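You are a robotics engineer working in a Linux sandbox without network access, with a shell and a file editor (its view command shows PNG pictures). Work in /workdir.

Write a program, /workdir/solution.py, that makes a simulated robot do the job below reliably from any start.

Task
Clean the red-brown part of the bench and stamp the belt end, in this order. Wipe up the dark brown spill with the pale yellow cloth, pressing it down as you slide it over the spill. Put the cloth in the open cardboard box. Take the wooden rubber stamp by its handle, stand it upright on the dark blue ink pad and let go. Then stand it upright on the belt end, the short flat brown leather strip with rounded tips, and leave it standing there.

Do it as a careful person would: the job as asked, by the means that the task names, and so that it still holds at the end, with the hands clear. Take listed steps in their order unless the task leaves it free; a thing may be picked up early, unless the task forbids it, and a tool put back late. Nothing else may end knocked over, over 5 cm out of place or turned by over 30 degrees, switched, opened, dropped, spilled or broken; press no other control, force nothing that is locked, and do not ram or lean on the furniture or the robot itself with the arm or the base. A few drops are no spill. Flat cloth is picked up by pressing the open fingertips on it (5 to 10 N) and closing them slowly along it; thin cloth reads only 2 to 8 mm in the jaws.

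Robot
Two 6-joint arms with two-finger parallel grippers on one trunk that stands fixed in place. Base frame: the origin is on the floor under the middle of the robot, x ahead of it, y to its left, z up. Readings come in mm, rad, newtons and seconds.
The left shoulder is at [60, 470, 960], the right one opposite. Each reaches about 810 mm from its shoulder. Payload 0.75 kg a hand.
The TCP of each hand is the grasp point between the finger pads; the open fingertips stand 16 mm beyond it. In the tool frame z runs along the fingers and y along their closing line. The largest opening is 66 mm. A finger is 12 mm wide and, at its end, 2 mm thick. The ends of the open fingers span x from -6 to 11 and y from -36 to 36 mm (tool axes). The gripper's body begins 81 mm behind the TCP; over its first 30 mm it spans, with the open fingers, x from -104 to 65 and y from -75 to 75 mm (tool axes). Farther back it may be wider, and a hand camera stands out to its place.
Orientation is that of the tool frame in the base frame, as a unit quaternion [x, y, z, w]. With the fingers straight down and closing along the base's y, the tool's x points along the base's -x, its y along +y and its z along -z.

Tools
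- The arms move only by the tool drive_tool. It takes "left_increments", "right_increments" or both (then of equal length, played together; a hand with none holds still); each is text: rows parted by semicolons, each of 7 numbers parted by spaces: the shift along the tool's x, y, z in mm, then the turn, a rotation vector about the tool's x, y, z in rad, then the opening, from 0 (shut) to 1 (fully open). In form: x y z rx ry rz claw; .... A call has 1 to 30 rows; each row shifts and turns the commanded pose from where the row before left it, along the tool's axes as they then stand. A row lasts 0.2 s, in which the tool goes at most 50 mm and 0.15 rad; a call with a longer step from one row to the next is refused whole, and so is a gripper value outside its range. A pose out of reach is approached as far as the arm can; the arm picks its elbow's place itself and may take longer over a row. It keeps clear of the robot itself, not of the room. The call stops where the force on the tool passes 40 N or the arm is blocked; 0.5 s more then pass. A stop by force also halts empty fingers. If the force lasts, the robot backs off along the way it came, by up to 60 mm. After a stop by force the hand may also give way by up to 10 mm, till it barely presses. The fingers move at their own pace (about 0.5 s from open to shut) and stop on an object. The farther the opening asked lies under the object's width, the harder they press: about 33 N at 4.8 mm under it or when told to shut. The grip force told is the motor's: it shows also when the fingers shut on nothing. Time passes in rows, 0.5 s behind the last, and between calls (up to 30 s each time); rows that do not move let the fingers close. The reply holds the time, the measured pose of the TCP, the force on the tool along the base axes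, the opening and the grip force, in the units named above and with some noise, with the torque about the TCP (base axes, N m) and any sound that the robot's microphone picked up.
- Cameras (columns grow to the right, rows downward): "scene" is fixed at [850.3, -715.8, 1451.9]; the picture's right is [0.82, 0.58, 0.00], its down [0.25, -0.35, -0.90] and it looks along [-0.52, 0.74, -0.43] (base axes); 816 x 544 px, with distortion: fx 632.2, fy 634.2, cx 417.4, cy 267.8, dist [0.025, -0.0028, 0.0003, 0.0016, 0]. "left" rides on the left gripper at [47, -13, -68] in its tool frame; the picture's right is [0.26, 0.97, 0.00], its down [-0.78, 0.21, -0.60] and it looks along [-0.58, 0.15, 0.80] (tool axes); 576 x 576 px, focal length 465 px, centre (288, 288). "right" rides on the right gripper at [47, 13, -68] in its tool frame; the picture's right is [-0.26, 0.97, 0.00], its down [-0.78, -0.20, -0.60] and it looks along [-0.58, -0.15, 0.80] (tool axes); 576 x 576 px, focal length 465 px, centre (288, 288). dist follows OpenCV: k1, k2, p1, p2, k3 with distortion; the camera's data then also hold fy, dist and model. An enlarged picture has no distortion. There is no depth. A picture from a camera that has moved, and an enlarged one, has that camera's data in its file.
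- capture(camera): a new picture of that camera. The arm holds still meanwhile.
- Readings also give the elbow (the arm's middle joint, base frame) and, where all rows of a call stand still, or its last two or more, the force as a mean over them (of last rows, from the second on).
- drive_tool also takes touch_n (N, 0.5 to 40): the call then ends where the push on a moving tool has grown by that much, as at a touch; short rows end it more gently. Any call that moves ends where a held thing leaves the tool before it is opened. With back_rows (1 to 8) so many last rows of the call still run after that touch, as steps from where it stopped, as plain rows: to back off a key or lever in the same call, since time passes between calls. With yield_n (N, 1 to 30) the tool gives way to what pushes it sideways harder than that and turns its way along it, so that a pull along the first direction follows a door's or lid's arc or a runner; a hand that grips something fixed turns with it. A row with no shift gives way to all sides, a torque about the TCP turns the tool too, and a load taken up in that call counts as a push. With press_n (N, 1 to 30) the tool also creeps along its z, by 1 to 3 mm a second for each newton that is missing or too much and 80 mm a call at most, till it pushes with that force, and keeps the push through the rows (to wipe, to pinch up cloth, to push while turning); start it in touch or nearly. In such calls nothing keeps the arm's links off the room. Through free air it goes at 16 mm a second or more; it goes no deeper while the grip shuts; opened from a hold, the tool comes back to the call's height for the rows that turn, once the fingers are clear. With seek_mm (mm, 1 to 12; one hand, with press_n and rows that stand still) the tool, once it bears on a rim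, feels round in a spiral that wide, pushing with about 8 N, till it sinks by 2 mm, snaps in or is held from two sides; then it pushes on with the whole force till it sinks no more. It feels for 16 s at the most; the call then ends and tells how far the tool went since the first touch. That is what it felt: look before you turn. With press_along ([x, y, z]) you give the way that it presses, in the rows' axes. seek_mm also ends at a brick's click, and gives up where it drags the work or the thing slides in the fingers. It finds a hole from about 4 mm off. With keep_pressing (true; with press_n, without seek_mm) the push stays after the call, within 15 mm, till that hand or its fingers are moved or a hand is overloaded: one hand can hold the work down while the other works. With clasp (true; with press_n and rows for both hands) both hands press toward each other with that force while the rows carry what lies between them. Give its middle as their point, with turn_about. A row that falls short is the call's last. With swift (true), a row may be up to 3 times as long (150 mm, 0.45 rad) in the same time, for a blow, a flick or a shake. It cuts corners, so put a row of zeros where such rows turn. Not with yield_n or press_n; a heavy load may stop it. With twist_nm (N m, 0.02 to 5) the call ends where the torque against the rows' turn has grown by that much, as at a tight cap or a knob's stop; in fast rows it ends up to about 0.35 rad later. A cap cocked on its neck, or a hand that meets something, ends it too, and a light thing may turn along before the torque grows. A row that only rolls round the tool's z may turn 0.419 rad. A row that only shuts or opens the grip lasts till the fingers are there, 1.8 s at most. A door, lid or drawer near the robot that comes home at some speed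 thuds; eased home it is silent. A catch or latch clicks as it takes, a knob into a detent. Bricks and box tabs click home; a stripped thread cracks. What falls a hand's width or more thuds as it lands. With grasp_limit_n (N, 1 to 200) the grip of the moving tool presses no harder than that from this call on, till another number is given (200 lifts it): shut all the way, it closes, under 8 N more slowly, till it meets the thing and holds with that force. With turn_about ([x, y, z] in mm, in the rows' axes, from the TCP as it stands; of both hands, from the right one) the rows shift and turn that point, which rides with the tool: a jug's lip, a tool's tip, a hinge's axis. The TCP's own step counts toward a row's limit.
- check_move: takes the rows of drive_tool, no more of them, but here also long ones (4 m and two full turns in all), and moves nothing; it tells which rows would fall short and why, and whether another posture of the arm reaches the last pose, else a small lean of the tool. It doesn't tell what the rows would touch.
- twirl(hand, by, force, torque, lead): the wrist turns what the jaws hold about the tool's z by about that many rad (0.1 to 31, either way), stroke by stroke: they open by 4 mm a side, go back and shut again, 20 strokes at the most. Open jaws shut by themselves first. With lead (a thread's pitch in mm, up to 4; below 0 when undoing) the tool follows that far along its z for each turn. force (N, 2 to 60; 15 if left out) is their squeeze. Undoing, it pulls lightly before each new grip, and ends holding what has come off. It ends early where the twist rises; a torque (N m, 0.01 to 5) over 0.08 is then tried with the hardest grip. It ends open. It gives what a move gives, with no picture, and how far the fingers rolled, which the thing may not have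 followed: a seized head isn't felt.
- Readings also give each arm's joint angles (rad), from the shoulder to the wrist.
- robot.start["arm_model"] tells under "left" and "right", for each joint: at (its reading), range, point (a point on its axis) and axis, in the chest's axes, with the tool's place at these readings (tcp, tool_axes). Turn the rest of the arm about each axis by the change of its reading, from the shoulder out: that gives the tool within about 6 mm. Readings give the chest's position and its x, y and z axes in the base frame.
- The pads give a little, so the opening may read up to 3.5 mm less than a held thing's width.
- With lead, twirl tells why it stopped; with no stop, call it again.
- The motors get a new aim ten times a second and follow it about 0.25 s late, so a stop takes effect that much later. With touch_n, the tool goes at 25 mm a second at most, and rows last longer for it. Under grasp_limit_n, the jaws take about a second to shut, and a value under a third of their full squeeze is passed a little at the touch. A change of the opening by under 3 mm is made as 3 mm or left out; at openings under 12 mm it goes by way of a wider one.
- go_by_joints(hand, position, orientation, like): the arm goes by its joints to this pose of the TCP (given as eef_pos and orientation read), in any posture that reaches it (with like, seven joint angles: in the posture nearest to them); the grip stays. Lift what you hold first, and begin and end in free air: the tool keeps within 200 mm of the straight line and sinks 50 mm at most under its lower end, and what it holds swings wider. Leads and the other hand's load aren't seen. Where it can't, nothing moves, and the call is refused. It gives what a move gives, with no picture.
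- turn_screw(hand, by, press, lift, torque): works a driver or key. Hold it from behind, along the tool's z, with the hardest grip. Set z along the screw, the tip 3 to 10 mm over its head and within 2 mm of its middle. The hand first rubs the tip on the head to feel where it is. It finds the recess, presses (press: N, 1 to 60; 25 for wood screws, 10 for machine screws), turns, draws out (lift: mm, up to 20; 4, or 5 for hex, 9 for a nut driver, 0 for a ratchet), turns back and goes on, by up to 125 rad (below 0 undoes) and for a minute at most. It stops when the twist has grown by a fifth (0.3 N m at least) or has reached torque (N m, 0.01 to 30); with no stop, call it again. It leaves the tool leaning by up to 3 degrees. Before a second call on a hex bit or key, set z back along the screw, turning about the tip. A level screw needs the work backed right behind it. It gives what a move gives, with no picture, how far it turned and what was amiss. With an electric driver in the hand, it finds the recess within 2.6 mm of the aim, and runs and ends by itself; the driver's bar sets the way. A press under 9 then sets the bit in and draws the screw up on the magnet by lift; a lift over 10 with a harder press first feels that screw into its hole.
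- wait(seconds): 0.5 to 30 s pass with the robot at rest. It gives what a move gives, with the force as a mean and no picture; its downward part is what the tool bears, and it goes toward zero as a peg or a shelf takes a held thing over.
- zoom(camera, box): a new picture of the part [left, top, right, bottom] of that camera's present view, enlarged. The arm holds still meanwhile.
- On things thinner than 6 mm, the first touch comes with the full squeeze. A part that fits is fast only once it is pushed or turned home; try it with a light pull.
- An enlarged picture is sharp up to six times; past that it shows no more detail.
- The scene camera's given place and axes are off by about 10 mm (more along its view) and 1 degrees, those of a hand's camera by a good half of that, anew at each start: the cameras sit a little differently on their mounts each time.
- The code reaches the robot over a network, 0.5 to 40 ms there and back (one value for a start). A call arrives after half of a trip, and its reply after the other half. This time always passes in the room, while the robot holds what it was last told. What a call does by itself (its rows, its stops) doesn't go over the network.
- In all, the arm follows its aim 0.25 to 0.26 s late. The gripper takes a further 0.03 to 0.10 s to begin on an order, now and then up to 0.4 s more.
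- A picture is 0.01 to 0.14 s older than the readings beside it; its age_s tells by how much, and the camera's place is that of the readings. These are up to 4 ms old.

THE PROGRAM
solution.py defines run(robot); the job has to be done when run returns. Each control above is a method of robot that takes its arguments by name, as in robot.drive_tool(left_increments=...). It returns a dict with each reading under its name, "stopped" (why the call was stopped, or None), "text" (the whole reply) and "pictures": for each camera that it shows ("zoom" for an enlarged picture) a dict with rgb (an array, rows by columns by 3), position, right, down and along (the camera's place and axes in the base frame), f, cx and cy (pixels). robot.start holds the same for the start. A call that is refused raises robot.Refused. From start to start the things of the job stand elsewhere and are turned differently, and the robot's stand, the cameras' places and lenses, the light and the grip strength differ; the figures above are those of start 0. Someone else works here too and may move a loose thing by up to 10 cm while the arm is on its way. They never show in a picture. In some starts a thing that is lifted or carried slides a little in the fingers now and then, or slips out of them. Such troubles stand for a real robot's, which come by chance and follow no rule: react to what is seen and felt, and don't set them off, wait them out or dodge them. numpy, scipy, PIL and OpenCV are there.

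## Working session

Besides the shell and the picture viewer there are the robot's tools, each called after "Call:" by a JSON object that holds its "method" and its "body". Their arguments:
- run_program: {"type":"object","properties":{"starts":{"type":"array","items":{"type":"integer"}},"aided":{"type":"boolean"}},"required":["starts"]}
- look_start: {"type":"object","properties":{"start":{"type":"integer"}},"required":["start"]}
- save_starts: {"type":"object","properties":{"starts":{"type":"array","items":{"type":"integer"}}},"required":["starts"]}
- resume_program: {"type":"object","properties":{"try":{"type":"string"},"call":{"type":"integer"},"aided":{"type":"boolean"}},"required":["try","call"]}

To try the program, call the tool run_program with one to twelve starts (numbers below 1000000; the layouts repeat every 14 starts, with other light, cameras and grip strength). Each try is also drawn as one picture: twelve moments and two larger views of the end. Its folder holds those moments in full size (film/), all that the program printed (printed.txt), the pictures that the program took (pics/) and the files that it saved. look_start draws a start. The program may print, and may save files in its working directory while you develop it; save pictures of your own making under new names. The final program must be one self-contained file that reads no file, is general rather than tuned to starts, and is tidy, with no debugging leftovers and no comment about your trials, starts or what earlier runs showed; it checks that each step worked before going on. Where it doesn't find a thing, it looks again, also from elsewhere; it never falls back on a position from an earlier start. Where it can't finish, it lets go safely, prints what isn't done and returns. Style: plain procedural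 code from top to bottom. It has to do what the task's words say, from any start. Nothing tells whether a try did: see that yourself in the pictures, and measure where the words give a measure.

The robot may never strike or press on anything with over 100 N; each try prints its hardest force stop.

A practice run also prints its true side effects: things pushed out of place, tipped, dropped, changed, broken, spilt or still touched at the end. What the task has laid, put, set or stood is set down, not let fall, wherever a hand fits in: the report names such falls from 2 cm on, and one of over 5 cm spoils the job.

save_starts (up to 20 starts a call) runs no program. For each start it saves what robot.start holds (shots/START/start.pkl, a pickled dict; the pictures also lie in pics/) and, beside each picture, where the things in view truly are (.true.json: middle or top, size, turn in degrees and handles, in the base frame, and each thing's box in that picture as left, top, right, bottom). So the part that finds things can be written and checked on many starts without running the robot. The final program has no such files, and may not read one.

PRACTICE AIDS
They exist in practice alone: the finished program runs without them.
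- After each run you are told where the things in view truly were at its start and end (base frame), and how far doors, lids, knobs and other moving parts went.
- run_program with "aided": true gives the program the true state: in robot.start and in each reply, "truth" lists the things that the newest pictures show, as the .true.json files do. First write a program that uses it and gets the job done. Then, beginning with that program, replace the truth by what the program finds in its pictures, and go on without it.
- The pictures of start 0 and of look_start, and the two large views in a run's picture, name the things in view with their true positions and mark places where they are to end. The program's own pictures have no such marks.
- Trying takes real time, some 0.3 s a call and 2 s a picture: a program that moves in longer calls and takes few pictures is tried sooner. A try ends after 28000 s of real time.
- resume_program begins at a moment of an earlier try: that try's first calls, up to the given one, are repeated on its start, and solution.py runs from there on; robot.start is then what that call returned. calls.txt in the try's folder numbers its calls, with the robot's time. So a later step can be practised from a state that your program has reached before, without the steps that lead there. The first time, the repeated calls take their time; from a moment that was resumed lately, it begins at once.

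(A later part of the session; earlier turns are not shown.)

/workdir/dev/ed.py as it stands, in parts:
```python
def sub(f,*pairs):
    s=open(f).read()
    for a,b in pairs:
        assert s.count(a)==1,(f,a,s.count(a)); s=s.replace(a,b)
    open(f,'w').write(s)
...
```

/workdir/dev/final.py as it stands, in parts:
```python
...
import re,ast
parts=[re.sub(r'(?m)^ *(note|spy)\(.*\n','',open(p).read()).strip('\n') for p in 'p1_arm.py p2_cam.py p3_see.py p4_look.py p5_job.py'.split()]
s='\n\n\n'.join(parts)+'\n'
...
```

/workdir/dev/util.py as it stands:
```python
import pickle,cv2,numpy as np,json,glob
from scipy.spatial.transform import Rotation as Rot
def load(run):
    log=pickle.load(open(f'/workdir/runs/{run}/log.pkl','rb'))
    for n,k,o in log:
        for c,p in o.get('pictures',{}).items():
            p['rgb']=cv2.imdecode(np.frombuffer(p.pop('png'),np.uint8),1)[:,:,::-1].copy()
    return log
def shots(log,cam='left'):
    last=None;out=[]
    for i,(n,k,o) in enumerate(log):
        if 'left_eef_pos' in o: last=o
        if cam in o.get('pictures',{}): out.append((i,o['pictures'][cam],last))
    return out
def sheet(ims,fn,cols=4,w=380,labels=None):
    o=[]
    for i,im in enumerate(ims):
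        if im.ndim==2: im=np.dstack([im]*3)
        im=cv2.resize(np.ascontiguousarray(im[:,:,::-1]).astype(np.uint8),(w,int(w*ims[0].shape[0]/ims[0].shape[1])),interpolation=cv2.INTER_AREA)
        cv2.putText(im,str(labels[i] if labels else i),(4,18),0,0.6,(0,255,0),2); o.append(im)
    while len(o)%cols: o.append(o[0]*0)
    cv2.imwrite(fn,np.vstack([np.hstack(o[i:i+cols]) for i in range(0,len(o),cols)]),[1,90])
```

```bash
cd /workdir; sed -n 930,1370p solution.py
```

```text
    aims = [cloth.place + far * heading(bearing(rig, cloth.place) + quarter * np.pi / 2)
            for far, quarter in product((0, 12, 24, 36), range(4))]
    options = []
    for tip in cloth.places[np.unique(cdist(aims, cloth.places).argmin(axis=1))] + 2 * UP:
        cost, gap, tool = posture(rig, [tip + spare * UP, tip + 30 * UP], OPENING)
        options.append((cost + 0.4 * np.linalg.norm(tip - cloth.place), gap, (tip, tool)))
    return cheapest(options)


def pinch_on_bench(rig, tcp, tool):
    go(rig, tcp + 3 * UP, tool, 6)
    work_claw(rig, [1] * 12, **pressing(rig, PINCH_FORCE))
    work_claw(rig, CLOSING, **pressing(rig, PINCH_FORCE))


def pinch_on_rim(rig, tcp, tool):
    """Shuts the fingers on the folds over the box's rim, and lets go again if the box comes up with them."""
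    move(rig, tcp, tool, within=3, step=6)
    rig.scene = scene_picture(rig)
    work_claw(rig, CLOSING)
    go(rig, tcp + 35 * UP, tool, 6)
    if box_edges_kept(rig) < 0.44:
        go(rig, tcp, tool, 4)
        let_go(rig)
        locate(rig, "box")


def pick_cloth(rig):
    """Pinches the cloth near its middle, if a last look shows it still there, and lifts it."""
    for attempt in range(6):
        free_hand(rig)
        cloth = locate(rig, "cloth")
        draped = cloth.place[2] > rig.bench + 30
        tip, tool = plan_pinch(rig, cloth, 12 if draped else 0)
        tcp = tip - tool @ FINGERTIP
        travel(rig, tcp, tool)
        go(rig, tcp + 40 * UP, tool, 20)
        move(rig, tcp + 25 * UP, tool, within=5, step=20)
        if draped:
            pinch_on_rim(rig, tcp + (3, 0, 6)[attempt % 3] * UP, tool)
        elif share([look(rig)], "pale", cloth.places[::3]) > max(0.8 - 0.15 * attempt, 0.3):
            pinch_on_bench(rig, tcp, tool)
        rise(rig, CLOTH_CLEAR, 15)
        if jaws_hold(rig, "cloth"):
            rig.load, rig.came_from = "cloth", rig.came_from or (tip, 0.0)
            return
    raise GiveUp("the cloth can't be picked up")


def strokes(places, angle, beyond):
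    """A path over the places, to and fro at that angle, that goes so far beyond them."""
    along, across = heading(angle), heading(angle + np.pi / 2)
    ahead, aside = places @ along, places @ across
    half = max(np.ptp(aside) / 2 + min(beyond - 8, 0), 4)
    path = []
    for k, lane in enumerate((aside.min() + aside.max()) / 2 + np.linspace(-half, half, int(2 * half / LANE) + 2)):
        near = ahead[np.abs(aside - lane) <= max(LANE, np.abs(aside - lane).min())]
        ends = (near.min() + near.max()) / 2 + np.array([1, -1]) * max(np.ptp(near) / 2 + beyond, 14) * (-1) ** k
        path += [end * along + lane * across + UP * (places[0, 2] + 3) for end in ends]


def plan_wipe(rig, places, angle):
    """The fingertips' path, as wide as the things round the places allow, and the tool's axes on it."""
    options = []
    for beyond in (16, 4, -8, -20):
        path = strokes(places, angle, beyond)
        rolls = sorted(range(-90, 91, 15), key=abs)
        cost, gap, tool = posture(rig, np.vstack([path, (path[:2].mean(axis=0), path[-2:].mean(axis=0))]), 3.0, rolls)
        options.append((cost - 1.2 * beyond, gap, (path, tool)))
        if gap > 14:
            break
    return cheapest(options)


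def wipe(rig, places, angle):
    """Presses the cloth down and slides it over the places; returns whether it got to the end."""
    path, tool = plan_wipe(rig, places, angle)
    tcps = path - tool @ FINGERTIP
    travel(rig, tcps[0], tool, CLOTH_CLEAR)
    go(rig, tcps[0] + 25 * UP, tool, 20)
    go(rig, tcps[0] + 5 * UP, tool, 6)
    work_claw(rig, [0] * 10, **pressing(rig, WIPE_FORCE))
    level = UP * (hand_pose(rig)[0][2] - tcps[0][2])
    stopped = follow(rig, [(tcp + level, tool) for tcp in tcps[1:]], 10, **pressing(rig, WIPE_FORCE))
    rise(rig, CLOTH_CLEAR)
    return not stopped


def left_of_spill(rig):
    """The places at and round the spill that are still tinged by it; all of them if they can't be seen."""
    spill = rig.things["spill"]
    for roll, pixel in product((0, 0.7), BESIDE_CLOTH):
        view = look_at(rig, spill.place, 330, pixel, roll, CLOTH_CLEAR)
        views = without([view], rig, ["box", "stamp"])
        shown = places_of(rig, colour_map(views, "reddish", rig.bench) > 0.5)
        part = np.mean(cdist(spill.places, shown).min(axis=1, initial=np.inf) < GRID)
        places = places_of(rig, patches(colour_map(views, "trace", rig.bench) > 0.5, 3))
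        places = places[cdist(places, spill.places).min(axis=1) < 25]
        if part > 0.95:
            return places
    return spill.places


def wipe_up(rig):
    """Wipes over all of the spill twice, and then over whatever still shows of it."""
    spill = rig.things["spill"]
    places, passes = spill.places, 0
    for attempt in range(10):
        with suppress(Slipped):
            if not rig.load:
                pick_cloth(rig)
            passes += wipe(rig, places, bearing(rig, spill.place) + attempt % 2 * np.pi / 2)
            if passes >= 2:
                places = left_of_spill(rig)
                if len(places) * GRID ** 2 <= 25:
                    return
    raise GiveUp("some of the spill still shows")


def lay_cloth_down(rig, place):
    tip = place + 20 * UP
    tool = cheapest([posture(rig, [tip], 36.0)])
    travel(rig, tip - tool @ FINGERTIP, tool, CLOTH_CLEAR)
    go(rig, tip - tool @ FINGERTIP, tool, 15)
    let_go(rig, 0.55)
    rig.things["cloth"].place = place
    free_hand(rig)


def plan_drop(rig, box):
    """The pose in which the fingers are as deep in the box as the hand allows, a little past its middle
    because the cloth trails toward the robot."""
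    options, outward, across = [], heading(bearing(rig, box.place)), box.axes[:, 1]
    for nearer, height in product((0, 12, 24), (50, 62, 74, 86, 98)):
        tip = box.place + 18 * (across @ outward) * across - nearer * outward + height * UP
        cost, gap, tool = posture(rig, [tip], 36.0, margin=18.0)
        options.append((cost + 0.5 * nearer + 0.5 * height, gap, (tip, tool)))
    tip, tool = cheapest(options)
    return tip - tool @ FINGERTIP, tool


def lower_into_box(rig):
    """Lets the cloth go in the box, wherever that now stands; if the box is lost, frees the hand to look for it."""
    confirmed = False
    for _ in range(3):
        box = rig.things["box"]
        tcp, tool = plan_drop(rig, box)
        travel(rig, tcp, tool, CLOTH_CLEAR)
        if box_edges_kept(rig) > 0.7 or confirmed:
            go(rig, tcp + 12 * UP, tool, 12)
            move(rig, tcp, tool, within=7, step=5)
            let_go(rig, 0.55)
            rig.things["cloth"].place = box.place
            rise(rig, CLEAR + 30)
            return
        found = recognise(rig, look_at(rig, box.place, 520, (105, 115), height=CLOTH_CLEAR), "box")
        if not found:
            break
        rig.things["box"], confirmed = found, np.linalg.norm(found.place - box.place) < 6
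    lay_cloth_down(rig, rig.came_from[0])
    locate(rig, "box")


def cloth_in_box(rig):
    """Whether the cloth shows inside the box, and none of it on the rim or round where it left the hand."""
    free_hand(rig)
    for name, distance, roll in [("cloth", 330, 0), ("box", 420, 0.6), ("box", 420, -0.6)]:
        view = look_at(rig, rig.things[name].place + 35 * UP, distance, roll=roll)
        box = rig.things["box"] = recognise(rig, view, "box") or rig.things["box"]
        inside = share([view], "yellow", box.place + block((-85, 85), (-55, 55), (66, 66)) @ box.axes.T)
        outside = search(rig, [view], "cloth")
        if outside:
            rig.things["cloth"] = outside
            return False
        if inside > 0.03:
            return True
    return False


def stow_cloth(rig):
    for _ in range(5):
        with suppress(Slipped):
            if not rig.load:
                pick_cloth(rig)
            lower_into_box(rig)
        if cloth_in_box(rig):
            return
    raise GiveUp("the cloth doesn't lie in the box")


# ---------------------------------------------------------------- the stamp

GRIP = np.array([2.5, 0.0, 0.0])            # where the handle lies between the fingers
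GRIP_HEIGHT, KNOB_HEIGHT = 56.0, 64.0       # over the stamp's sole
SKEW = -0.26                                # turned so from the closing line, the stamp lies across the picture
CARRY = 30.0                                # the sole's height over the bench on the way
SET_FORCE = 4.0
SLACK = {"pad": (9.0, 9.0, 0.3), "belt": (12.0, 4.5, 0.15)}   # along, across and in turn


def yaw_of(axes):
    return np.arctan2(axes[1, 0], axes[0, 0])


def roll_of(rig, tcp, tool):
    return wrap(bearing(rig, tcp) + np.pi - yaw_of(tool), 2 * np.pi)


def stands_on(rig, name):
    stamp, target = rig.things["stamp"], rig.things[name]
    off = [*((stamp.place - target.place) @ target.axes)[:2], wrap(yaw_of(stamp.axes) - yaw_of(target.axes), np.pi)]
    return np.all(np.abs(off) <= SLACK[name])


def goal_on(rig, name):
    return rig.things[name].place + TOPS[name] * UP, yaw_of(rig.things[name].axes)


def hand_for(rig, held, place, yaw, roll=0.0):
    """The hand's pose in which the stamp that it holds so stands at the place; of the two, the one in reach
    that is nearer to this roll."""
    tools = [turn(UP * (yaw + flip)) @ held[1].T for flip in (0, np.pi)]
    return min([(place - tool @ held[0], tool) for tool in tools], key=lambda pose: (
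        stretch(rig, *pose) > FULL_STRETCH, abs(roll_of(rig, *pose) - roll)))


def grip_point(rig, stamp, tool):
    """Where the TCP is when the fingers are round the stamp's handle, and off the bench."""
    tcp = stamp.place + GRIP_HEIGHT * stamp.axes[:, 2] - tool @ GRIP
    return np.r_[tcp[:2], max(tcp[2], rig.bench + 3 - (finger(OPENING, 1) @ tool[2]).min())]


def in_hand(stamp, tcp, tool):
    return tool.T @ (stamp.place - tcp), tool.T @ stamp.axes


def both_ends(rig, stamp, tool, place, yaw):
    """The hand's poses as it takes the stamp so and as it stands it at the place, and its least gap in them."""
    tcp, hand = grip_point(rig, stamp, tool), hand_points(OPENING)
    poses = [(tcp, tool), hand_for(rig, in_hand(stamp, tcp, tool), place, yaw)]
    return poses, min(min(gap_to(rig, ["box"], at + hand @ axes.T), at[2] + (BODY @ axes[2]).min() - rig.bench)
                      for at, axes in poses)


def plan_grip(rig, stamp, name):
    """The tool's axes for taking the stamp, such that it can be stood on that thing."""
    options = []
    for lean, roll in product(np.radians(np.arange(0, 45, 3)), np.radians(np.arange(-100, 101, 10))):
        tool = tool_axes(rig, stamp.place, lean, roll)
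        poses, gap = both_ends(rig, stamp, tool, *goal_on(rig, name))
        if all(in_reach(rig, at + 20 * UP, axes) for at, axes in poses):
            skew = wrap(yaw_of(tool) + np.pi / 2 - yaw_of(stamp.axes) - SKEW, np.pi)
            cost = 6 * lean + 6 * skew ** 2 + 0.3 * (roll ** 2 + roll_of(rig, *poses[1]) ** 2)
            options.append((cost + 0.2 * max(20 - gap, 0), gap, tool))
    return cheapest(options)


def plan_righting(rig, stamp):
    """The tool's axes for taking the fallen stamp, and the yaw at which it can then be stood on the pad.
    The hand leans over the handle's end, and after the quarter turn it leans the other way."""
    options, (place, yaw) = [], goal_on(rig, "pad")
    toward_sole = np.arctan2(-stamp.axes[1, 2], -stamp.axes[0, 2])
    for lean, roll, across in product(np.radians(np.arange(15, 66, 5)), (0, np.pi), (0, np.pi / 2)):
        tool = turn(UP * toward_sole) @ turn([0, np.pi - lean, 0]) @ turn([0, 0, roll])
        poses, gap = both_ends(rig, stamp, tool, place, yaw + across)
        if all(suits_joints(rig, at + 20 * UP, axes) for at, axes in poses):
            cost = abs(lean - 0.7) + 0.3 * across + 0.05 * max(30 - gap, 0)
            options.append((cost, gap, (tool, yaw + across)))
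    return cheapest(options)


def take_stamp(rig, tool):
    """Grips the stamp's handle, looking at it on the way down; returns whether it did."""
    stamp = rig.things["stamp"]
    tcp = grip_point(rig, stamp, tool)
    travel(rig, tcp, tool, stamp.place[2] - rig.bench + 105)
    if not upright(stamp.axes):
        go(rig, tcp + 32 * UP, tool, 15)
    for above, within in [(20, 4), (0, 2)]:
        found = refit(rig, [look(rig)], "stamp", stamp.place, stamp.axes)
        if not found:
            return False
        stamp = rig.things["stamp"] = found
        move(rig, grip_point(rig, stamp, tool) + above * UP, tool, within, 12)
    work_claw(rig, [0.7, 0.55, 0.45, 0, 0])
    rig.held = in_hand(stamp, *hand_pose(rig))
    if jaws_hold(rig, "stamp"):
        rig.load = "stamp"
    else:
        let_go(rig)
    return rig.load is not None


def see_held(rig):
    """Notes how the stamp lies in the fingers, where it may have slid; returns the view."""
    view = look(rig)
    tcp, tool = hand_pose(rig)
    place, axes = tcp + tool @ rig.held[0], tool @ rig.held[1]
    spread = np.array([1.5, 1.5, 2.5, 0.04, 0.04, 0.06])
    found = fit([view], SHAPES["stamp"], place, axes, spread)
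    if found.score < 0.7:
        knob = place + KNOB_HEIGHT * axes[:, 2]
        swung = [turn(tool[:, 1] * angle) @ axes for angle in np.linspace(-1.05, 1.05, 15)]
        guesses = [(knob - (KNOB_HEIGHT + slid) * each[:, 2], each) for each, slid in product(swung, (0, 8))]
        found = best_of([found, *(fit([view], SHAPES["stamp"], *guess, spread) for guess in guesses)])
    if found.score > 0.4:
        rig.held = in_hand(found, tcp, tool)
    rig.things["stamp"].place, rig.things["stamp"].axes = tcp + tool @ rig.held[0], tool @ rig.held[1]
    return view


def carry(rig, place, yaw):
    """Carries the stamp low over the bench till it hangs over the place."""
    tcp, tool = hand_pose(rig)
    sole = tcp + tool @ rig.held[0]
    there, axes = hand_for(rig, rig.held, place, yaw)
    height = rig.bench + CARRY
    if gap_to(rig, ["box"], np.linspace(sole, place, 30)) < 45:
        height += SHAPES["box"].size[2] - 10
    start, end = tcp + UP * (height - sole[2]), there + UP * (height - place[2])
    half = (start + end) / 2
    half_roll = (roll_of(rig, end, axes) - roll_of(rig, start, tool)) / 2
    go(rig, start, tool, 8)
    go(rig, half, turn(UP * (bearing(rig, half) - bearing(rig, start) - half_roll)) @ tool, 18)
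    go(rig, end, axes, 18)


def hang_over(rig, place, yaw, above):
    tcp, tool = hand_for(rig, rig.held, place, yaw, roll_of(rig, *hand_pose(rig)))
    if above:
        move(rig, tcp + above * UP, tool, within=2, step=8)
    else:
        go(rig, tcp, tool, 3)


def has_stayed(rig, view, name):
    """Whether what shows of that thing round the stamp lies where the thing was last seen."""
    last = rig.things[name]
    found = fit(without([view], rig, ["stamp"]), SHAPES[name], last.place, last.axes, np.array([2, 2, 2, 0, 0, 0.02]))
    return found.score > 0.68 * last.score and np.linalg.norm((found.place - last.place)[:2]) < 5


def set_down(rig, place, yaw, target=None):
    """Stands the stamp at the place, lets go and draws the hand up; returns False, still holding the stamp,
    if the target isn't there any more."""
    carry(rig, place, yaw)
    for above in (16, 10):
        view = see_held(rig)
        if target and not has_stayed(rig, view, target):
            return False
        hang_over(rig, place, yaw, above)
    hang_over(rig, place, yaw, 0)
    work_claw(rig, [0] * 8, **pressing(rig, SET_FORCE))
    tool = hand_pose(rig)[1]
    rig.things["stamp"].place, rig.things["stamp"].axes = standing(place, yaw_of(tool @ rig.held[1]))
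    let_go(rig)
    rise(rig, place[2] - rig.bench + CLEAR, 12)
    return True


def seen_standing(rig, name):
    """Whether the view from over the stamp shows it standing on that thing."""
    view = look(rig)
    stamp = refit(rig, [view], "stamp", rig.things["stamp"].place, rig.things["stamp"].axes)
    if stamp:
        rig.things["stamp"] = stamp
    return stamp and has_stayed(rig, view, name) and stands_on(rig, name)


def right_stamp(rig):
    """Takes the fallen stamp, turns it upright high over the things and stands it on the pad."""
    locate(rig, "pad")
    tool, yaw = plan_righting(rig, rig.things["stamp"])
    rig.came_from = goal_on(rig, "pad")[0], yaw
    if take_stamp(rig, tool):
        tcp, tool = hand_for(rig, rig.held, *rig.came_from)
        travel(rig, tcp, tool_axes(rig, tcp), CLEAR + 35)
        travel(rig, tcp, tool, CLEAR + 35)
        set_down(rig, *rig.came_from)


def stand_stamp_on(rig, name):
    """If the thing seems to be gone from under the stamp, the stamp is put back and the thing is looked for."""
    doubted = np.full(3, np.inf)
    for _ in range(8):
        free_hand(rig)
        stamp = locate(rig, "stamp")
        with suppress(Slipped):
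            if not upright(stamp.axes):
                right_stamp(rig)
                continue
            target = locate(rig, name)
            if stands_on(rig, name):
                return
            rig.came_from = stamp.place, yaw_of(stamp.axes)
            confirmed = np.linalg.norm(target.place - doubted) < 4
            if not take_stamp(rig, plan_grip(rig, stamp, name)):
                continue
            if not set_down(rig, *goal_on(rig, name), target=None if confirmed else name):
                doubted = target.place
                set_down(rig, *rig.came_from)
            elif seen_standing(rig, name):
                return
    raise GiveUp(f"the stamp doesn't stand on the {name}")


# ---------------------------------------------------------------- the job

def withdraw(rig):
    """Puts down what the hand still holds and takes the hand away from the things."""
    with suppress(GiveUp, rig.robot.Refused):
        if rig.load == "cloth":
            lay_cloth_down(rig, rig.came_from[0])
        elif rig.load == "stamp":
            set_down(rig, *rig.came_from)
    with suppress(GiveUp, rig.robot.Refused):
        if rig.load:
            work_claw(rig, [0] * 30, **pressing(rig, SET_FORCE))
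            let_go(rig)
        free_hand(rig)
        travel(rig, *tour_pose(rig, TOUR[0]))


def run(robot):
    rig = make_rig(robot)
    to_do = ["wipe up the spill", "put the cloth in the box", "stand the stamp on the ink pad",
             "stand the stamp on the belt end"]
    try:
        survey(rig, ["stamp", "box", "pad", "belt", "cloth", "spill"])
        wipe_up(rig)
        to_do.pop(0)
        stow_cloth(rig)
        to_do.pop(0)
        stand_stamp_on(rig, "pad")
        to_do.pop(0)
        stand_stamp_on(rig, "belt")
        print("The job is done.")
    except (GiveUp, robot.Refused) as trouble:
        print(f"Stopped: {trouble}. Not done: {'; '.join(to_do)}.")
    withdraw(rig)
```

```bash
cd /workdir/dev; cat ed.py; cat > e9.py <<'EOF'
from ed import sub
sub("p5_job.py", '''    for name, distance, roll in [("cloth", 330, 0), ("box", 420, 0.6), ("box", 420, -0.6)]:''',
 '''    for name, distance, roll, least in [("cloth", 330, 0, 0.03), ("box", 420, 0.6, 0.02), ("box", 420, -0.6, 0.01)]:''')
sub("p5_job.py", "        if inside > 0.03:", "        if inside > least:")
EOF
python e9.py && python final.py && grep -n "least" ../solution.py | tail -5; cp ../solution.py final_d.py
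```

```text
def sub(f,*pairs):
    s=open(f).read()
    for a,b in pairs:
        assert s.count(a)==1,(f,a,s.count(a)); s=s.replace(a,b)
    open(f,'w').write(s)
def cut(f,a,b):
    s=open(f).read(); i=s.index(a); return s[i:s.index(b,i)] if b else s[i:]Traceback (most recent call last):
  File "/workdir/dev/e9.py", line 2, in <module>
    sub("p5_job.py", '''    for name, distance, roll in [("cloth", 330, 0), ("box", 420, 0.6), ("box", 420, -0.6)]:''',
    ~~~^^^^^^^^^^^^^^^^^^^^^^^^^^^^^^^^^^^^^^^^^^^^^^^^^^^^^^^^^^^^^^^^^^^^^^^^^^^^^^^^^^^^^^^^^^^^^^^^^^^^^^^^^^^^^^^^
     '''    for name, distance, roll, least in [("cloth", 330, 0, 0.03), ("box", 420, 0.6, 0.02), ("box", 420, -0.6, 0.01)]:''')
     ^^^^^^^^^^^^^^^^^^^^^^^^^^^^^^^^^^^^^^^^^^^^^^^^^^^^^^^^^^^^^^^^^^^^^^^^^^^^^^^^^^^^^^^^^^^^^^^^^^^^^^^^^^^^^^^^^^^^^^^^^^^
  File "/workdir/dev/ed.py", line 3, in sub
    for a,b in pairs:
        ^^^
ValueError: too many values to unpack (expected 2)
```

```bash
cd /workdir/dev; cat > e9.py <<'EOF'
from ed import sub
sub("p5_job.py",
    ('''    for name, distance, roll in [("cloth", 330, 0), ("box", 420, 0.6), ("box", 420, -0.6)]:''',
     '''    for name, distance, roll, least in [("cloth", 330, 0, 0.03), ("box", 420, 0.6, 0.02), ("box", 420, -0.6, 0.01)]:'''),
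    ("        if inside > 0.03:", "        if inside > least:"))
EOF
python e9.py && python final.py && grep -n "least" ../solution.py | tail -4; cp ../solution.py final_d.py; diff final_c.py final_d.py
```

```text
1370 lines; long: []
unused top: ['run']
699:    found = best_of(refit(rig, views, name, *pose, least_colour=0.6) for pose in poses)
1097:    for name, distance, roll, least in [("cloth", 330, 0, 0.03), ("box", 420, 0.6, 0.02), ("box", 420, -0.6, 0.01)]:
1105:        if inside > least:
1168:    """The hand's poses as it takes the stamp so and as it stands it at the place, and its least gap in them."""
423c423
< PATCHES = {"cloth": ("yellow", "yellow", 9, 1200), "spill": ("trace", "spill", 5, 80)}
---
> PATCHES = {"cloth": ("pale", "yellow", 9, 1700), "spill": ("trace", "spill", 5, 80)}
459a460
>     view.colours["pale"] = np.maximum(view.colours["yellow"], view.colours["tan"])   # the cloth, stained or not
882,883c883,891
< def box_has_stayed(rig):
<     """Whether the fixed camera still shows the box's edges where it showed them the last time."""
---
> def strong_edges(picture):
>     """The slope of the brightness, as a complex number: about 1 in size at an edge, and about 0 in mere grain."""
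>     grey = np.log(cv2.GaussianBlur(np.float32(picture["rgb"][:, :, :3]).sum(axis=2), (0, 0), 1.3) + 60)
>     slope = (cv2.Sobel(grey, -1, 1, 0) + 1j * cv2.Sobel(grey, -1, 0, 1)) / 8
>     return slope * np.abs(slope) / (np.abs(slope) ** 2 + 0.03 ** 2)
> 
> 
> def box_edges_kept(rig):
>     """What share of the box's edges the fixed camera still shows where it showed them the last time."""
886,891c894,898
<     before, now = (describe(make_view(picture, *camera_of(picture)), 200 * WOOD) for picture in (earlier, rig.scene))
<     hull = cv2.convexHull(np.int32(project(now, box.place + np.vstack([face, face * [1, 1, 0]]) @ box.axes.T)))
<     inside = cv2.fillConvexPoly(np.zeros(now.edges.shape, np.uint8), hull, 1) > 0
<     old, new = before.edges[inside], now.edges[inside]
<     kept = np.vdot(old, new).real / np.vdot(old, old).real
<     return kept > 0.6
---
>     view = make_view(earlier, *camera_of(earlier))
>     hull = cv2.convexHull(np.int32(project(view, box.place + np.vstack([face, face * [1, 1, 0]]) @ box.axes.T)))
>     inside = cv2.fillConvexPoly(np.zeros_like(view.clear), hull, 1) > 0
>     old, new = strong_edges(earlier)[inside], strong_edges(rig.scene)[inside]
>     return np.vdot(old, new).real / (np.vdot(old, old).real + 1)
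944c951
<     if not box_has_stayed(rig):
---
>     if box_edges_kept(rig) < 0.44:
963c970
<         elif share([look(rig)], "yellow", cloth.places[::3]) > max(0.8 - 0.15 * attempt, 0.3):
---
>         elif share([look(rig)], "pale", cloth.places[::3]) > max(0.8 - 0.15 * attempt, 0.3):
1066a1074
>     confirmed = False
1071c1079
<         if box_has_stayed(rig):
---
>         if box_edges_kept(rig) > 0.7 or confirmed:
1081c1089
<         rig.things["box"] = found
---
>         rig.things["box"], confirmed = found, np.linalg.norm(found.place - box.place) < 6
1089c1097
<     for name, distance, roll in [("cloth", 330, 0), ("box", 420, 0.6), ("box", 420, -0.6)]:
---
>     for name, distance, roll, least in [("cloth", 330, 0, 0.03), ("box", 420, 0.6, 0.02), ("box", 420, -0.6, 0.01)]:
1097c1105
<         if inside > 0.03:
---
>         if inside > least:
```

Call:
{"method": "run_program", "body": {"starts": [654184,281052]}}

```text
start 654184: the program ran to its end; ended at 200 s after 128 calls; force stops 0; side effects: none; picture: runs/030_start654184/film.png
truly, at the start (base frame, mm): polishing cloth middle [701.0, 259.0, 886.0], its own corners [[600.0, 256.0, 886.0], [702.0, 163.0, 886.0], [798.0, 261.0, 888.0], [697.0, 354.0, 886.0]], 100% lying open; offcut box middle [512.0, -76.0, 920.0], turned -51.0 degrees; rubber stamp middle [515.0, 364.0, 924.0], turned -60.0 degrees; ink pad middle [413.0, 264.0, 892.0], turned 123.0 degrees; belt end blank middle [325.0, 113.0, 887.0], turned -45.0 degrees
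truly, at the end (base frame, mm): polishing cloth middle [498.0, -76.0, 903.0], its own corners [[448.0, -15.0, 890.0], [518.0, -83.0, 890.0], [548.0, -121.0, 891.0], [487.0, -37.0, 891.0]], 33% lying open; offcut box middle [512.0, -76.0, 920.0], turned -51.0 degrees; rubber stamp middle [325.0, 113.0, 928.0], turned -45.0 degrees; ink pad middle [413.0, 264.0, 892.0], turned 123.0 degrees; belt end blank middle [325.0, 113.0, 887.0], turned -45.0 degrees
truly, parts that move: sanding drum turns from 0 (shut) to 360 (open) degrees: 0 at the start, 0 to 0 on the way, 0 at the end; rotary tool switch slides from 0 (shut) to 7 (open) mm: 0 at the start, 0 to 0 on the way, 0 at the end
The job is done.

start 281052: the program ran to its end; ended at 199 s after 125 calls; force stops 0; side effects: none; picture: runs/030_start281052/film.png
truly, at the start (base frame, mm): polishing cloth middle [701.0, 259.0, 886.0], its own corners [[600.0, 256.0, 886.0], [702.0, 163.0, 886.0], [798.0, 261.0, 888.0], [697.0, 354.0, 886.0]], 100% lying open; offcut box middle [489.0, -6.0, 920.0], turned -103.0 degrees; rubber stamp middle [503.0, 394.0, 924.0], turned -25.0 degrees; ink pad middle [373.0, 225.0, 892.0], turned -72.0 degrees; belt end blank middle [325.0, 113.0, 887.0], turned -45.0 degrees; small leather offcut middle [448.0, -44.0, 890.0], turned -101.0 degrees; small leather offcut middle [509.0, -58.0, 890.0], turned -107.0 degrees
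truly, at the end (base frame, mm): polishing cloth middle [497.0, -5.0, 906.0], its own corners [[430.0, 35.0, 890.0], [493.0, -31.0, 892.0], [547.0, -48.0, 909.0], [499.0, 34.0, 890.0]], 39% lying open; offcut box middle [489.0, -6.0, 920.0], turned -103.0 degrees; rubber stamp middle [326.0, 111.0, 928.0], turned -45.0 degrees; ink pad middle [373.0, 225.0, 892.0], turned -72.0 degrees; belt end blank middle [325.0, 113.0, 887.0], turned -45.0 degrees
truly, parts that move: sanding drum turns from 0 (shut) to 360 (open) degrees: 0 at the start, 0 to 0 on the way, 0 at the end; rotary tool switch slides from 0 (shut) to 7 (open) mm: 0 at the start, 0 to 0 on the way, 0 at the end
The job is done.
```

```bash
cd /workdir/dev; cat chk2.py; cmp final_d.py ../solution.py && python chk2.py a.jpg 030_start654184 030_start281052; ls ../runs | tail -5
```

```text
# chk2.py runs...: from pics/ and film/ only: bench before / after (scene), stamp on pad, stamp on belt
import sys,glob,json,cv2,numpy as np
from util import sheet
ims=[];lab=[]
rd=lambda f:cv2.imread(f)[:,:,::-1]
for run in sys.argv[2:]:
    d=f'../runs/{run}'; F=sorted(glob.glob(d+'/film/*.png')); c=json.load(open(d+'/pics/000_scene.json'))
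    c=c.get('camera',c)
    a,b=rd(F[0]),rd(F[-1]); s=a.shape[1]/816
    p=np.array([520,230,885.])-c['position']; z=p@c['along']; u=(c['cx']+c['f']*(p@c['right'])/z)*s; v=(c['cy']+c['f']*(p@c['down'])/z)*s; h=int(95*s)
    u=int(np.clip(u,h,a.shape[1]-h)); v=int(np.clip(v,h,a.shape[0]-h))
    P=sorted(glob.glob(d+'/pics/*_left.png'))
    ims+=[x[v-h:v+h,u-h:u+h] for x in (a,b)]+[rd(P[i])[:330,125:455] for i in (-8,-1)]; lab+=[run[9:]]*4
sheet([np.ascontiguousarray(i) for i in ims],sys.argv[1],4,320,lab)
026_start740051
026_start782878
026_start840825
030_start281052
030_start654184
```

View /workdir/dev/a.jpg

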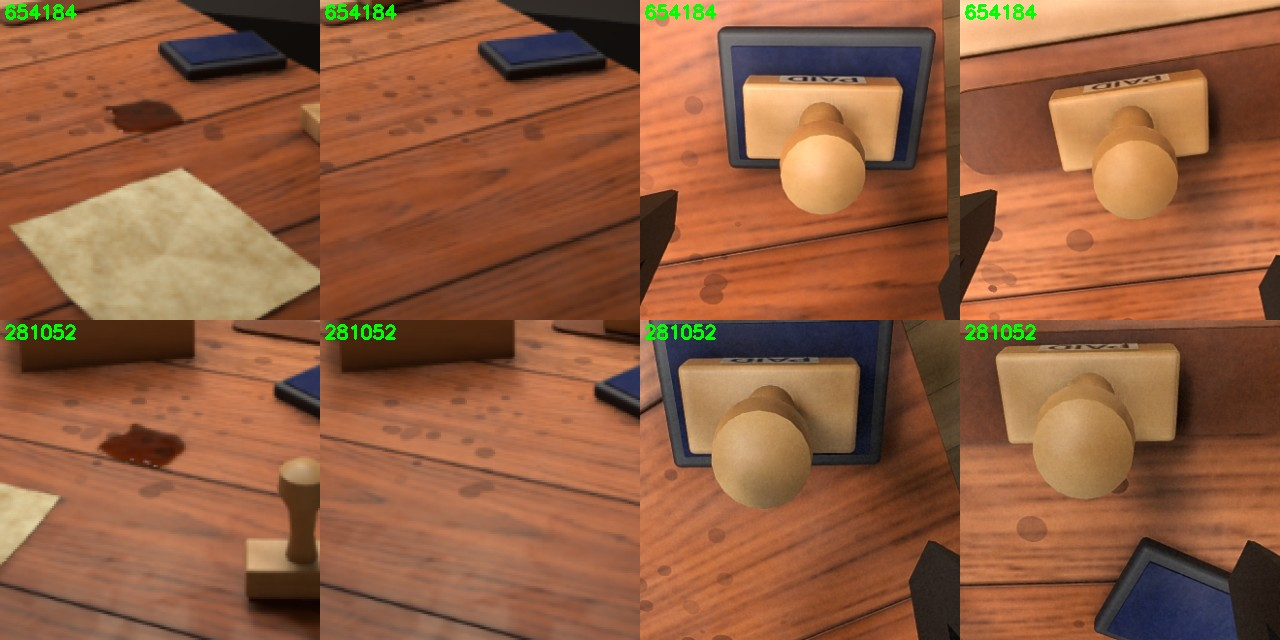

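Call:
{"method": "run_program", "body": {"starts": [521704,748715,110652,462403,66862,261799,360262,779213,194798,132065,439590,331973]}}

```text
start 521704: the program ran to its end; ended at 193 s after 126 calls; force stops 0; side effects: none; picture: runs/031_start521704/film.png
truly, at the start (base frame, mm): polishing cloth middle [701.0, 259.0, 886.0], its own corners [[600.0, 256.0, 886.0], [702.0, 163.0, 886.0], [798.0, 261.0, 888.0], [697.0, 354.0, 886.0]], 100% lying open; offcut box middle [535.0, -30.0, 920.0], turned -48.0 degrees; rubber stamp middle [511.0, 346.0, 924.0], turned 128.0 degrees; ink pad middle [371.0, 205.0, 892.0], turned -115.0 degrees; belt end blank middle [325.0, 113.0, 887.0], turned -45.0 degrees; small leather offcut middle [529.0, 23.0, 890.0], turned -31.0 degrees; small leather offcut middle [483.0, -18.0, 890.0], turned -50.0 degrees
truly, at the end (base frame, mm): polishing cloth middle [536.0, -29.0, 903.0], its own corners [[480.0, 37.0, 890.0], [545.0, -41.0, 901.0], [600.0, -69.0, 898.0], [542.0, -8.0, 894.0]], 40% lying open; offcut box middle [535.0, -30.0, 920.0], turned -48.0 degrees; rubber stamp middle [325.0, 112.0, 928.0], turned 136.0 degrees; ink pad middle [371.0, 205.0, 892.0], turned -115.0 degrees; belt end blank middle [325.0, 113.0, 887.0], turned -45.0 degrees
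truly, parts that move: rotary tool switch slides from 0 (shut) to 7 (open) mm: 0 at the start, 0 to 0 on the way, 0 at the end
The job is done.

start 748715: the program ran to its end; ended at 193 s after 126 calls; force stops 0; side effects: none; picture: runs/031_start748715/film.png
truly, at the start (base frame, mm): polishing cloth middle [701.0, 259.0, 886.0], its own corners [[600.0, 256.0, 886.0], [702.0, 163.0, 886.0], [798.0, 261.0, 888.0], [697.0, 354.0, 886.0]], 100% lying open; offcut box middle [523.0, -23.0, 920.0], turned -125.0 degrees; rubber stamp middle [506.0, 342.0, 924.0], turned -166.0 degrees; ink pad middle [409.0, 283.0, 892.0], turned 142.0 degrees; belt end blank middle [325.0, 113.0, 887.0], turned -45.0 degrees; small leather offcut middle [523.0, 31.0, 890.0], turned -127.0 degrees
truly, at the end (base frame, mm): polishing cloth middle [528.0, -16.0, 911.0], its own corners [[481.0, 19.0, 890.0], [540.0, -44.0, 892.0], [598.0, -21.0, 897.0], [525.0, -2.0, 893.0]], 33% lying open; offcut box middle [523.0, -23.0, 920.0], turned -126.0 degrees; rubber stamp middle [325.0, 113.0, 928.0], turned -45.0 degrees; ink pad middle [409.0, 283.0, 892.0], turned 142.0 degrees; belt end blank middle [325.0, 113.0, 887.0], turned -45.0 degrees
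truly, parts that move: sanding drum turns from 0 (shut) to 360 (open) degrees: 0 at the start, 0 to 0 on the way, 0 at the end; rotary tool switch slides from 0 (shut) to 7 (open) mm: 0 at the start, 0 to 0 on the way, 0 at the end
The job is done.

start 110652: the program ran to its end; ended at 187 s after 130 calls; force stops 0; side effects: none; picture: runs/031_start110652/film.png
truly, at the start (base frame, mm): polishing cloth middle [701.0, 259.0, 886.0], its own corners [[600.0, 256.0, 886.0], [702.0, 163.0, 886.0], [798.0, 261.0, 888.0], [697.0, 354.0, 886.0]], 100% lying open; offcut box middle [484.0, -34.0, 920.0], turned 40.0 degrees; rubber stamp middle [605.0, 343.0, 924.0], turned -66.0 degrees; ink pad middle [417.0, 266.0, 892.0], turned 86.0 degrees; belt end blank middle [325.0, 113.0, 887.0], turned -45.0 degrees
truly, at the end (base frame, mm): polishing cloth middle [487.0, -44.0, 904.0], its own corners [[444.0, 6.0, 891.0], [474.0, -57.0, 894.0], [544.0, -31.0, 898.0], [497.0, -22.0, 890.0]], 37% lying open; offcut box middle [484.0, -34.0, 920.0], turned 40.0 degrees; rubber stamp middle [326.0, 114.0, 928.0], turned -45.0 degrees; ink pad middle [417.0, 266.0, 892.0], turned 86.0 degrees; belt end blank middle [325.0, 113.0, 887.0], turned -45.0 degrees
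truly, parts that move: rotary tool switch slides from 0 (shut) to 7 (open) mm: 0 at the start, 0 to 0 on the way, 0 at the end
The job is done.

start 462403: the program ran to its end; ended at 195 s after 125 calls; force stops 0; side effects: none; picture: runs/031_start462403/film.png
truly, at the start (base frame, mm): polishing cloth middle [701.0, 259.0, 886.0], its own corners [[600.0, 256.0, 886.0], [702.0, 163.0, 886.0], [798.0, 261.0, 888.0], [697.0, 354.0, 886.0]], 100% lying open; offcut box middle [555.0, -33.0, 920.0], turned -146.0 degrees; rubber stamp middle [538.0, 332.0, 924.0], turned 43.0 degrees; ink pad middle [422.0, 286.0, 892.0], turned 89.0 degrees; belt end blank middle [325.0, 113.0, 887.0], turned -45.0 degrees
truly, at the end (base frame, mm): polishing cloth middle [558.0, -41.0, 904.0], its own corners [[494.0, 0.0, 892.0], [540.0, -83.0, 895.0], [576.0, -30.0, 894.0], [547.0, -17.0, 890.0]], 32% lying open; offcut box middle [555.0, -33.0, 920.0], turned -146.0 degrees; rubber stamp middle [325.0, 114.0, 928.0], turned 135.0 degrees; ink pad middle [422.0, 287.0, 892.0], turned 90.0 degrees; belt end blank middle [325.0, 113.0, 887.0], turned -45.0 degrees
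truly, parts that move: sanding drum turns from 0 (shut) to 360 (open) degrees: 0 at the start, 0 to 0 on the way, 0 at the end; rotary tool switch slides from 0 (shut) to 7 (open) mm: 0 at the start, 0 to 0 on the way, 0 at the end
The job is done.

start 66862: the program ran to its end; ended at 197 s after 123 calls; force stops 0; side effects: none; picture: runs/031_start66862/film.png
truly, at the start (base frame, mm): polishing cloth middle [736.0, 224.0, 886.0], its own corners [[636.0, 221.0, 886.0], [737.0, 128.0, 886.0], [833.0, 226.0, 888.0], [732.0, 319.0, 886.0]], 100% lying open; offcut box middle [605.0, -55.0, 920.0], turned 55.0 degrees; rubber stamp middle [547.0, 354.0, 924.0], turned -154.0 degrees; ink pad middle [441.0, 130.0, 892.0], turned -35.0 degrees; belt end blank middle [361.0, 78.0, 887.0], turned -45.0 degrees
truly, at the end (base frame, mm): polishing cloth middle [601.0, -60.0, 906.0], its own corners [[560.0, -8.0, 890.0], [629.0, -115.0, 892.0], [641.0, -48.0, 892.0], [581.0, -51.0, 891.0]], 27% lying open; offcut box middle [605.0, -55.0, 920.0], turned 55.0 degrees; rubber stamp middle [360.0, 79.0, 928.0], turned -45.0 degrees; ink pad middle [441.0, 130.0, 892.0], turned -35.0 degrees; belt end blank middle [361.0, 78.0, 887.0], turned -45.0 degrees
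truly, parts that move: sanding drum turns from 0 (shut) to 360 (open) degrees: 0 at the start, 0 to 0 on the way, 0 at the end; rotary tool switch slides from 0 (shut) to 7 (open) mm: 0 at the start, 0 to 0 on the way, 0 at the end
The job is done.

start 261799: the program ran to its end; ended at 207 s after 122 calls; force stops 0; side effects: none; picture: runs/031_start261799/film.png
truly, at the start (base frame, mm): polishing cloth middle [736.0, 224.0, 886.0], its own corners [[636.0, 221.0, 886.0], [737.0, 128.0, 886.0], [833.0, 226.0, 888.0], [732.0, 319.0, 886.0]], 100% lying open; offcut box middle [558.0, -35.0, 920.0], turned -39.0 degrees; rubber stamp middle [504.0, 251.0, 924.0], turned -132.0 degrees; ink pad middle [448.0, 120.0, 892.0], turned 117.0 degrees; belt end blank middle [361.0, 78.0, 887.0], turned -45.0 degrees; small leather offcut middle [543.0, 17.0, 890.0], turned -22.0 degrees; small leather offcut middle [504.0, -31.0, 890.0], turned -41.0 degrees
truly, at the end (base frame, mm): polishing cloth middle [538.0, -19.0, 909.0], its own corners [[497.0, 18.0, 891.0], [533.0, -54.0, 892.0], [561.0, -4.0, 894.0], [503.0, -45.0, 896.0]], 24% lying open; offcut box middle [558.0, -35.0, 920.0], turned -39.0 degrees; rubber stamp middle [362.0, 78.0, 928.0], turned -45.0 degrees; ink pad middle [448.0, 120.0, 892.0], turned 117.0 degrees; belt end blank middle [361.0, 78.0, 887.0], turned -45.0 degrees
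truly, parts that move: sanding drum turns from 0 (shut) to 360 (open) degrees: 0 at the start, 0 to 0 on the way, 0 at the end; rotary tool switch slides from 0 (shut) to 7 (open) mm: 0 at the start, 0 to 0 on the way, 0 at the end
The job is done.

start 360262: the program ran to its end; ended at 213 s after 127 calls; force stops 0; side effects: none; picture: runs/031_start360262/film.png
truly, at the start (base frame, mm): polishing cloth middle [736.0, 224.0, 886.0], its own corners [[636.0, 221.0, 886.0], [737.0, 128.0, 886.0], [833.0, 226.0, 888.0], [732.0, 319.0, 886.0]], 100% lying open; offcut box middle [536.0, -48.0, 920.0], turned 6.0 degrees; rubber stamp middle [542.0, 310.0, 924.0], turned 172.0 degrees; ink pad middle [452.0, 128.0, 892.0], turned 24.0 degrees; belt end blank middle [361.0, 78.0, 887.0], turned -45.0 degrees
truly, at the end (base frame, mm): polishing cloth middle [547.0, -55.0, 903.0], its own corners [[499.0, -8.0, 892.0], [561.0, -92.0, 894.0], [573.0, -55.0, 890.0], [530.0, -45.0, 895.0]], 29% lying open; offcut box middle [536.0, -48.0, 920.0], turned 6.0 degrees; rubber stamp middle [361.0, 79.0, 928.0], turned 135.0 degrees; ink pad middle [452.0, 128.0, 892.0], turned 24.0 degrees; belt end blank middle [361.0, 78.0, 887.0], turned -45.0 degrees
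truly, parts that move: sanding drum turns from 0 (shut) to 360 (open) degrees: 0 at the start, 0 to 0 on the way, 0 at the end; rotary tool switch slides from 0 (shut) to 7 (open) mm: 0 at the start, 0 to 0 on the way, 0 at the end
The job is done.

start 779213: the program ran to its end; ended at 186 s after 122 calls; force stops 0; side effects: none; picture: runs/031_start779213/film.png
truly, at the start (base frame, mm): polishing cloth middle [701.0, 259.0, 886.0], its own corners [[600.0, 256.0, 886.0], [702.0, 163.0, 886.0], [798.0, 261.0, 888.0], [697.0, 354.0, 886.0]], 100% lying open; offcut box middle [466.0, -12.0, 920.0], turned 35.0 degrees; rubber stamp middle [576.0, 348.0, 924.0], turned 41.0 degrees; ink pad middle [392.0, 206.0, 892.0], turned -70.0 degrees; belt end blank middle [325.0, 113.0, 887.0], turned -45.0 degrees
truly, at the end (base frame, mm): polishing cloth middle [476.0, -22.0, 909.0], its own corners [[432.0, 43.0, 890.0], [469.0, -28.0, 901.0], [524.0, -16.0, 892.0], [470.0, -25.0, 891.0]], 35% lying open; offcut box middle [466.0, -12.0, 920.0], turned 35.0 degrees; rubber stamp middle [327.0, 112.0, 928.0], turned 135.0 degrees; ink pad middle [393.0, 206.0, 892.0], turned -70.0 degrees; belt end blank middle [325.0, 113.0, 887.0], turned -45.0 degrees; small leather offcut middle [486.0, 40.0, 890.0], turned 31.0 degrees
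truly, parts that move: sanding drum turns from 0 (shut) to 360 (open) degrees: 0 at the start, 0 to 0 on the way, 0 at the end
The job is done.

start 194798: the program ran to its end; ended at 194 s after 127 calls; force stops 0; side effects: none; picture: runs/031_start194798/film.png
truly, at the start (base frame, mm): polishing cloth middle [701.0, 259.0, 886.0], its own corners [[600.0, 256.0, 886.0], [702.0, 163.0, 886.0], [798.0, 261.0, 888.0], [697.0, 354.0, 886.0]], 100% lying open; offcut box middle [489.0, -6.0, 920.0], turned -103.0 degrees; rubber stamp middle [503.0, 394.0, 924.0], turned -25.0 degrees; ink pad middle [373.0, 225.0, 892.0], turned -72.0 degrees; belt end blank middle [325.0, 113.0, 887.0], turned -45.0 degrees
truly, at the end (base frame, mm): polishing cloth middle [508.0, -14.0, 907.0], its own corners [[438.0, 2.0, 890.0], [528.0, -32.0, 890.0], [549.0, -34.0, 950.0], [484.0, 10.0, 890.0]], 30% lying open; offcut box middle [489.0, -6.0, 920.0], turned -103.0 degrees; rubber stamp middle [325.0, 113.0, 928.0], turned -45.0 degrees; ink pad middle [373.0, 225.0, 892.0], turned -72.0 degrees; belt end blank middle [325.0, 113.0, 887.0], turned -45.0 degrees
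truly, parts that move: sanding drum turns from 0 (shut) to 360 (open) degrees: 0 at the start, 0 to 0 on the way, 0 at the end; rotary tool switch slides from 0 (shut) to 7 (open) mm: 0 at the start, 0 to 0 on the way, 0 at the end
The job is done.

start 132065: the program ran to its end; ended at 206 s after 128 calls; force stops 0; side effects: none; picture: runs/031_start132065/film.png
truly, at the start (base frame, mm): polishing cloth middle [701.0, 259.0, 886.0], its own corners [[600.0, 256.0, 886.0], [702.0, 163.0, 886.0], [798.0, 261.0, 888.0], [697.0, 354.0, 886.0]], 100% lying open; offcut box middle [549.0, -21.0, 920.0], turned 38.0 degrees; rubber stamp middle [576.0, 297.0, 924.0], turned 156.0 degrees; ink pad middle [445.0, 124.0, 892.0], turned -56.0 degrees; belt end blank middle [325.0, 113.0, 887.0], turned -45.0 degrees
truly, at the end (base frame, mm): polishing cloth middle [540.0, -14.0, 905.0], its own corners [[547.0, 37.0, 894.0], [530.0, -43.0, 897.0], [580.0, -23.0, 891.0], [527.0, 45.0, 904.0]], 32% lying open; offcut box middle [549.0, -21.0, 920.0], turned 38.0 degrees; rubber stamp middle [325.0, 113.0, 928.0], turned 135.0 degrees; ink pad middle [445.0, 124.0, 892.0], turned -56.0 degrees; belt end blank middle [325.0, 113.0, 887.0], turned -45.0 degrees
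truly, parts that move: sanding drum turns from 0 (shut) to 360 (open) degrees: 0 at the start, 0 to 0 on the way, 0 at the end; rotary tool switch slides from 0 (shut) to 7 (open) mm: 0 at the start, 0 to 0 on the way, 0 at the end
The job is done.

start 439590: the program ran to its end; ended at 311 s after 220 calls; force stops 0; side effects: none; picture: runs/031_start439590/film.png
truly, at the start (base frame, mm): polishing cloth middle [701.0, 259.0, 886.0], its own corners [[600.0, 256.0, 886.0], [702.0, 163.0, 886.0], [798.0, 261.0, 888.0], [697.0, 354.0, 886.0]], 100% lying open; offcut box middle [515.0, -28.0, 920.0], turned 33.0 degrees; rubber stamp middle [549.0, 356.0, 924.0], turned -73.0 degrees; ink pad middle [432.0, 125.0, 892.0], turned -35.0 degrees; belt end blank middle [325.0, 113.0, 887.0], turned -45.0 degrees
truly, at the end (base frame, mm): polishing cloth middle [545.0, -65.0, 914.0], its own corners [[506.0, -5.0, 890.0], [548.0, -95.0, 912.0], [589.0, -68.0, 951.0], [547.0, -59.0, 892.0]], 25% lying open; offcut box middle [513.0, -40.0, 920.0], turned 29.0 degrees; rubber stamp middle [549.0, 356.0, 924.0], turned -73.0 degrees; ink pad middle [432.0, 125.0, 892.0], turned -35.0 degrees; belt end blank middle [325.0, 113.0, 887.0], turned -45.0 degrees
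truly, parts that move: sanding drum turns from 0 (shut) to 360 (open) degrees: 0 at the start, 0 to 0 on the way, 0 at the end; rotary tool switch slides from 0 (shut) to 7 (open) mm: 0 at the start, 0 to 0 on the way, 0 at the end
Stopped: not found: cloth. Not done: put the cloth in the box; stand the stamp on the ink pad; stand the stamp on the belt end.

start 331973: the program ran to its end; ended at 194 s after 127 calls; force stops 0; side effects: none; picture: runs/031_start331973/film.png
truly, at the start (base frame, mm): polishing cloth middle [701.0, 259.0, 886.0], its own corners [[600.0, 256.0, 886.0], [702.0, 163.0, 886.0], [798.0, 261.0, 888.0], [697.0, 354.0, 886.0]], 100% lying open; offcut box middle [559.0, -85.0, 920.0], turned 132.0 degrees; rubber stamp middle [539.0, 410.0, 924.0], turned 146.0 degrees; ink pad middle [448.0, 107.0, 892.0], turned 138.0 degrees; belt end blank middle [325.0, 113.0, 887.0], turned -45.0 degrees; small leather offcut middle [551.0, -30.0, 890.0], turned 133.0 degrees; small leather offcut middle [505.0, -72.0, 890.0], turned 128.0 degrees
truly, at the end (base frame, mm): polishing cloth middle [548.0, -72.0, 905.0], its own corners [[481.0, -27.0, 890.0], [555.0, -90.0, 890.0], [616.0, -80.0, 893.0], [530.0, -49.0, 890.0]], 38% lying open; offcut box middle [559.0, -85.0, 920.0], turned 132.0 degrees; rubber stamp middle [327.0, 113.0, 928.0], turned 135.0 degrees; ink pad middle [448.0, 107.0, 892.0], turned 138.0 degrees; belt end blank middle [325.0, 113.0, 887.0], turned -45.0 degrees
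truly, parts that move: sanding drum turns from 0 (shut) to 360 (open) degrees: 0 at the start, 0 to 0 on the way, 0 at the end; rotary tool switch slides from 0 (shut) to 7 (open) mm: 0 at the start, 0 to 0 on the way, 0 at the end
The job is done.
```

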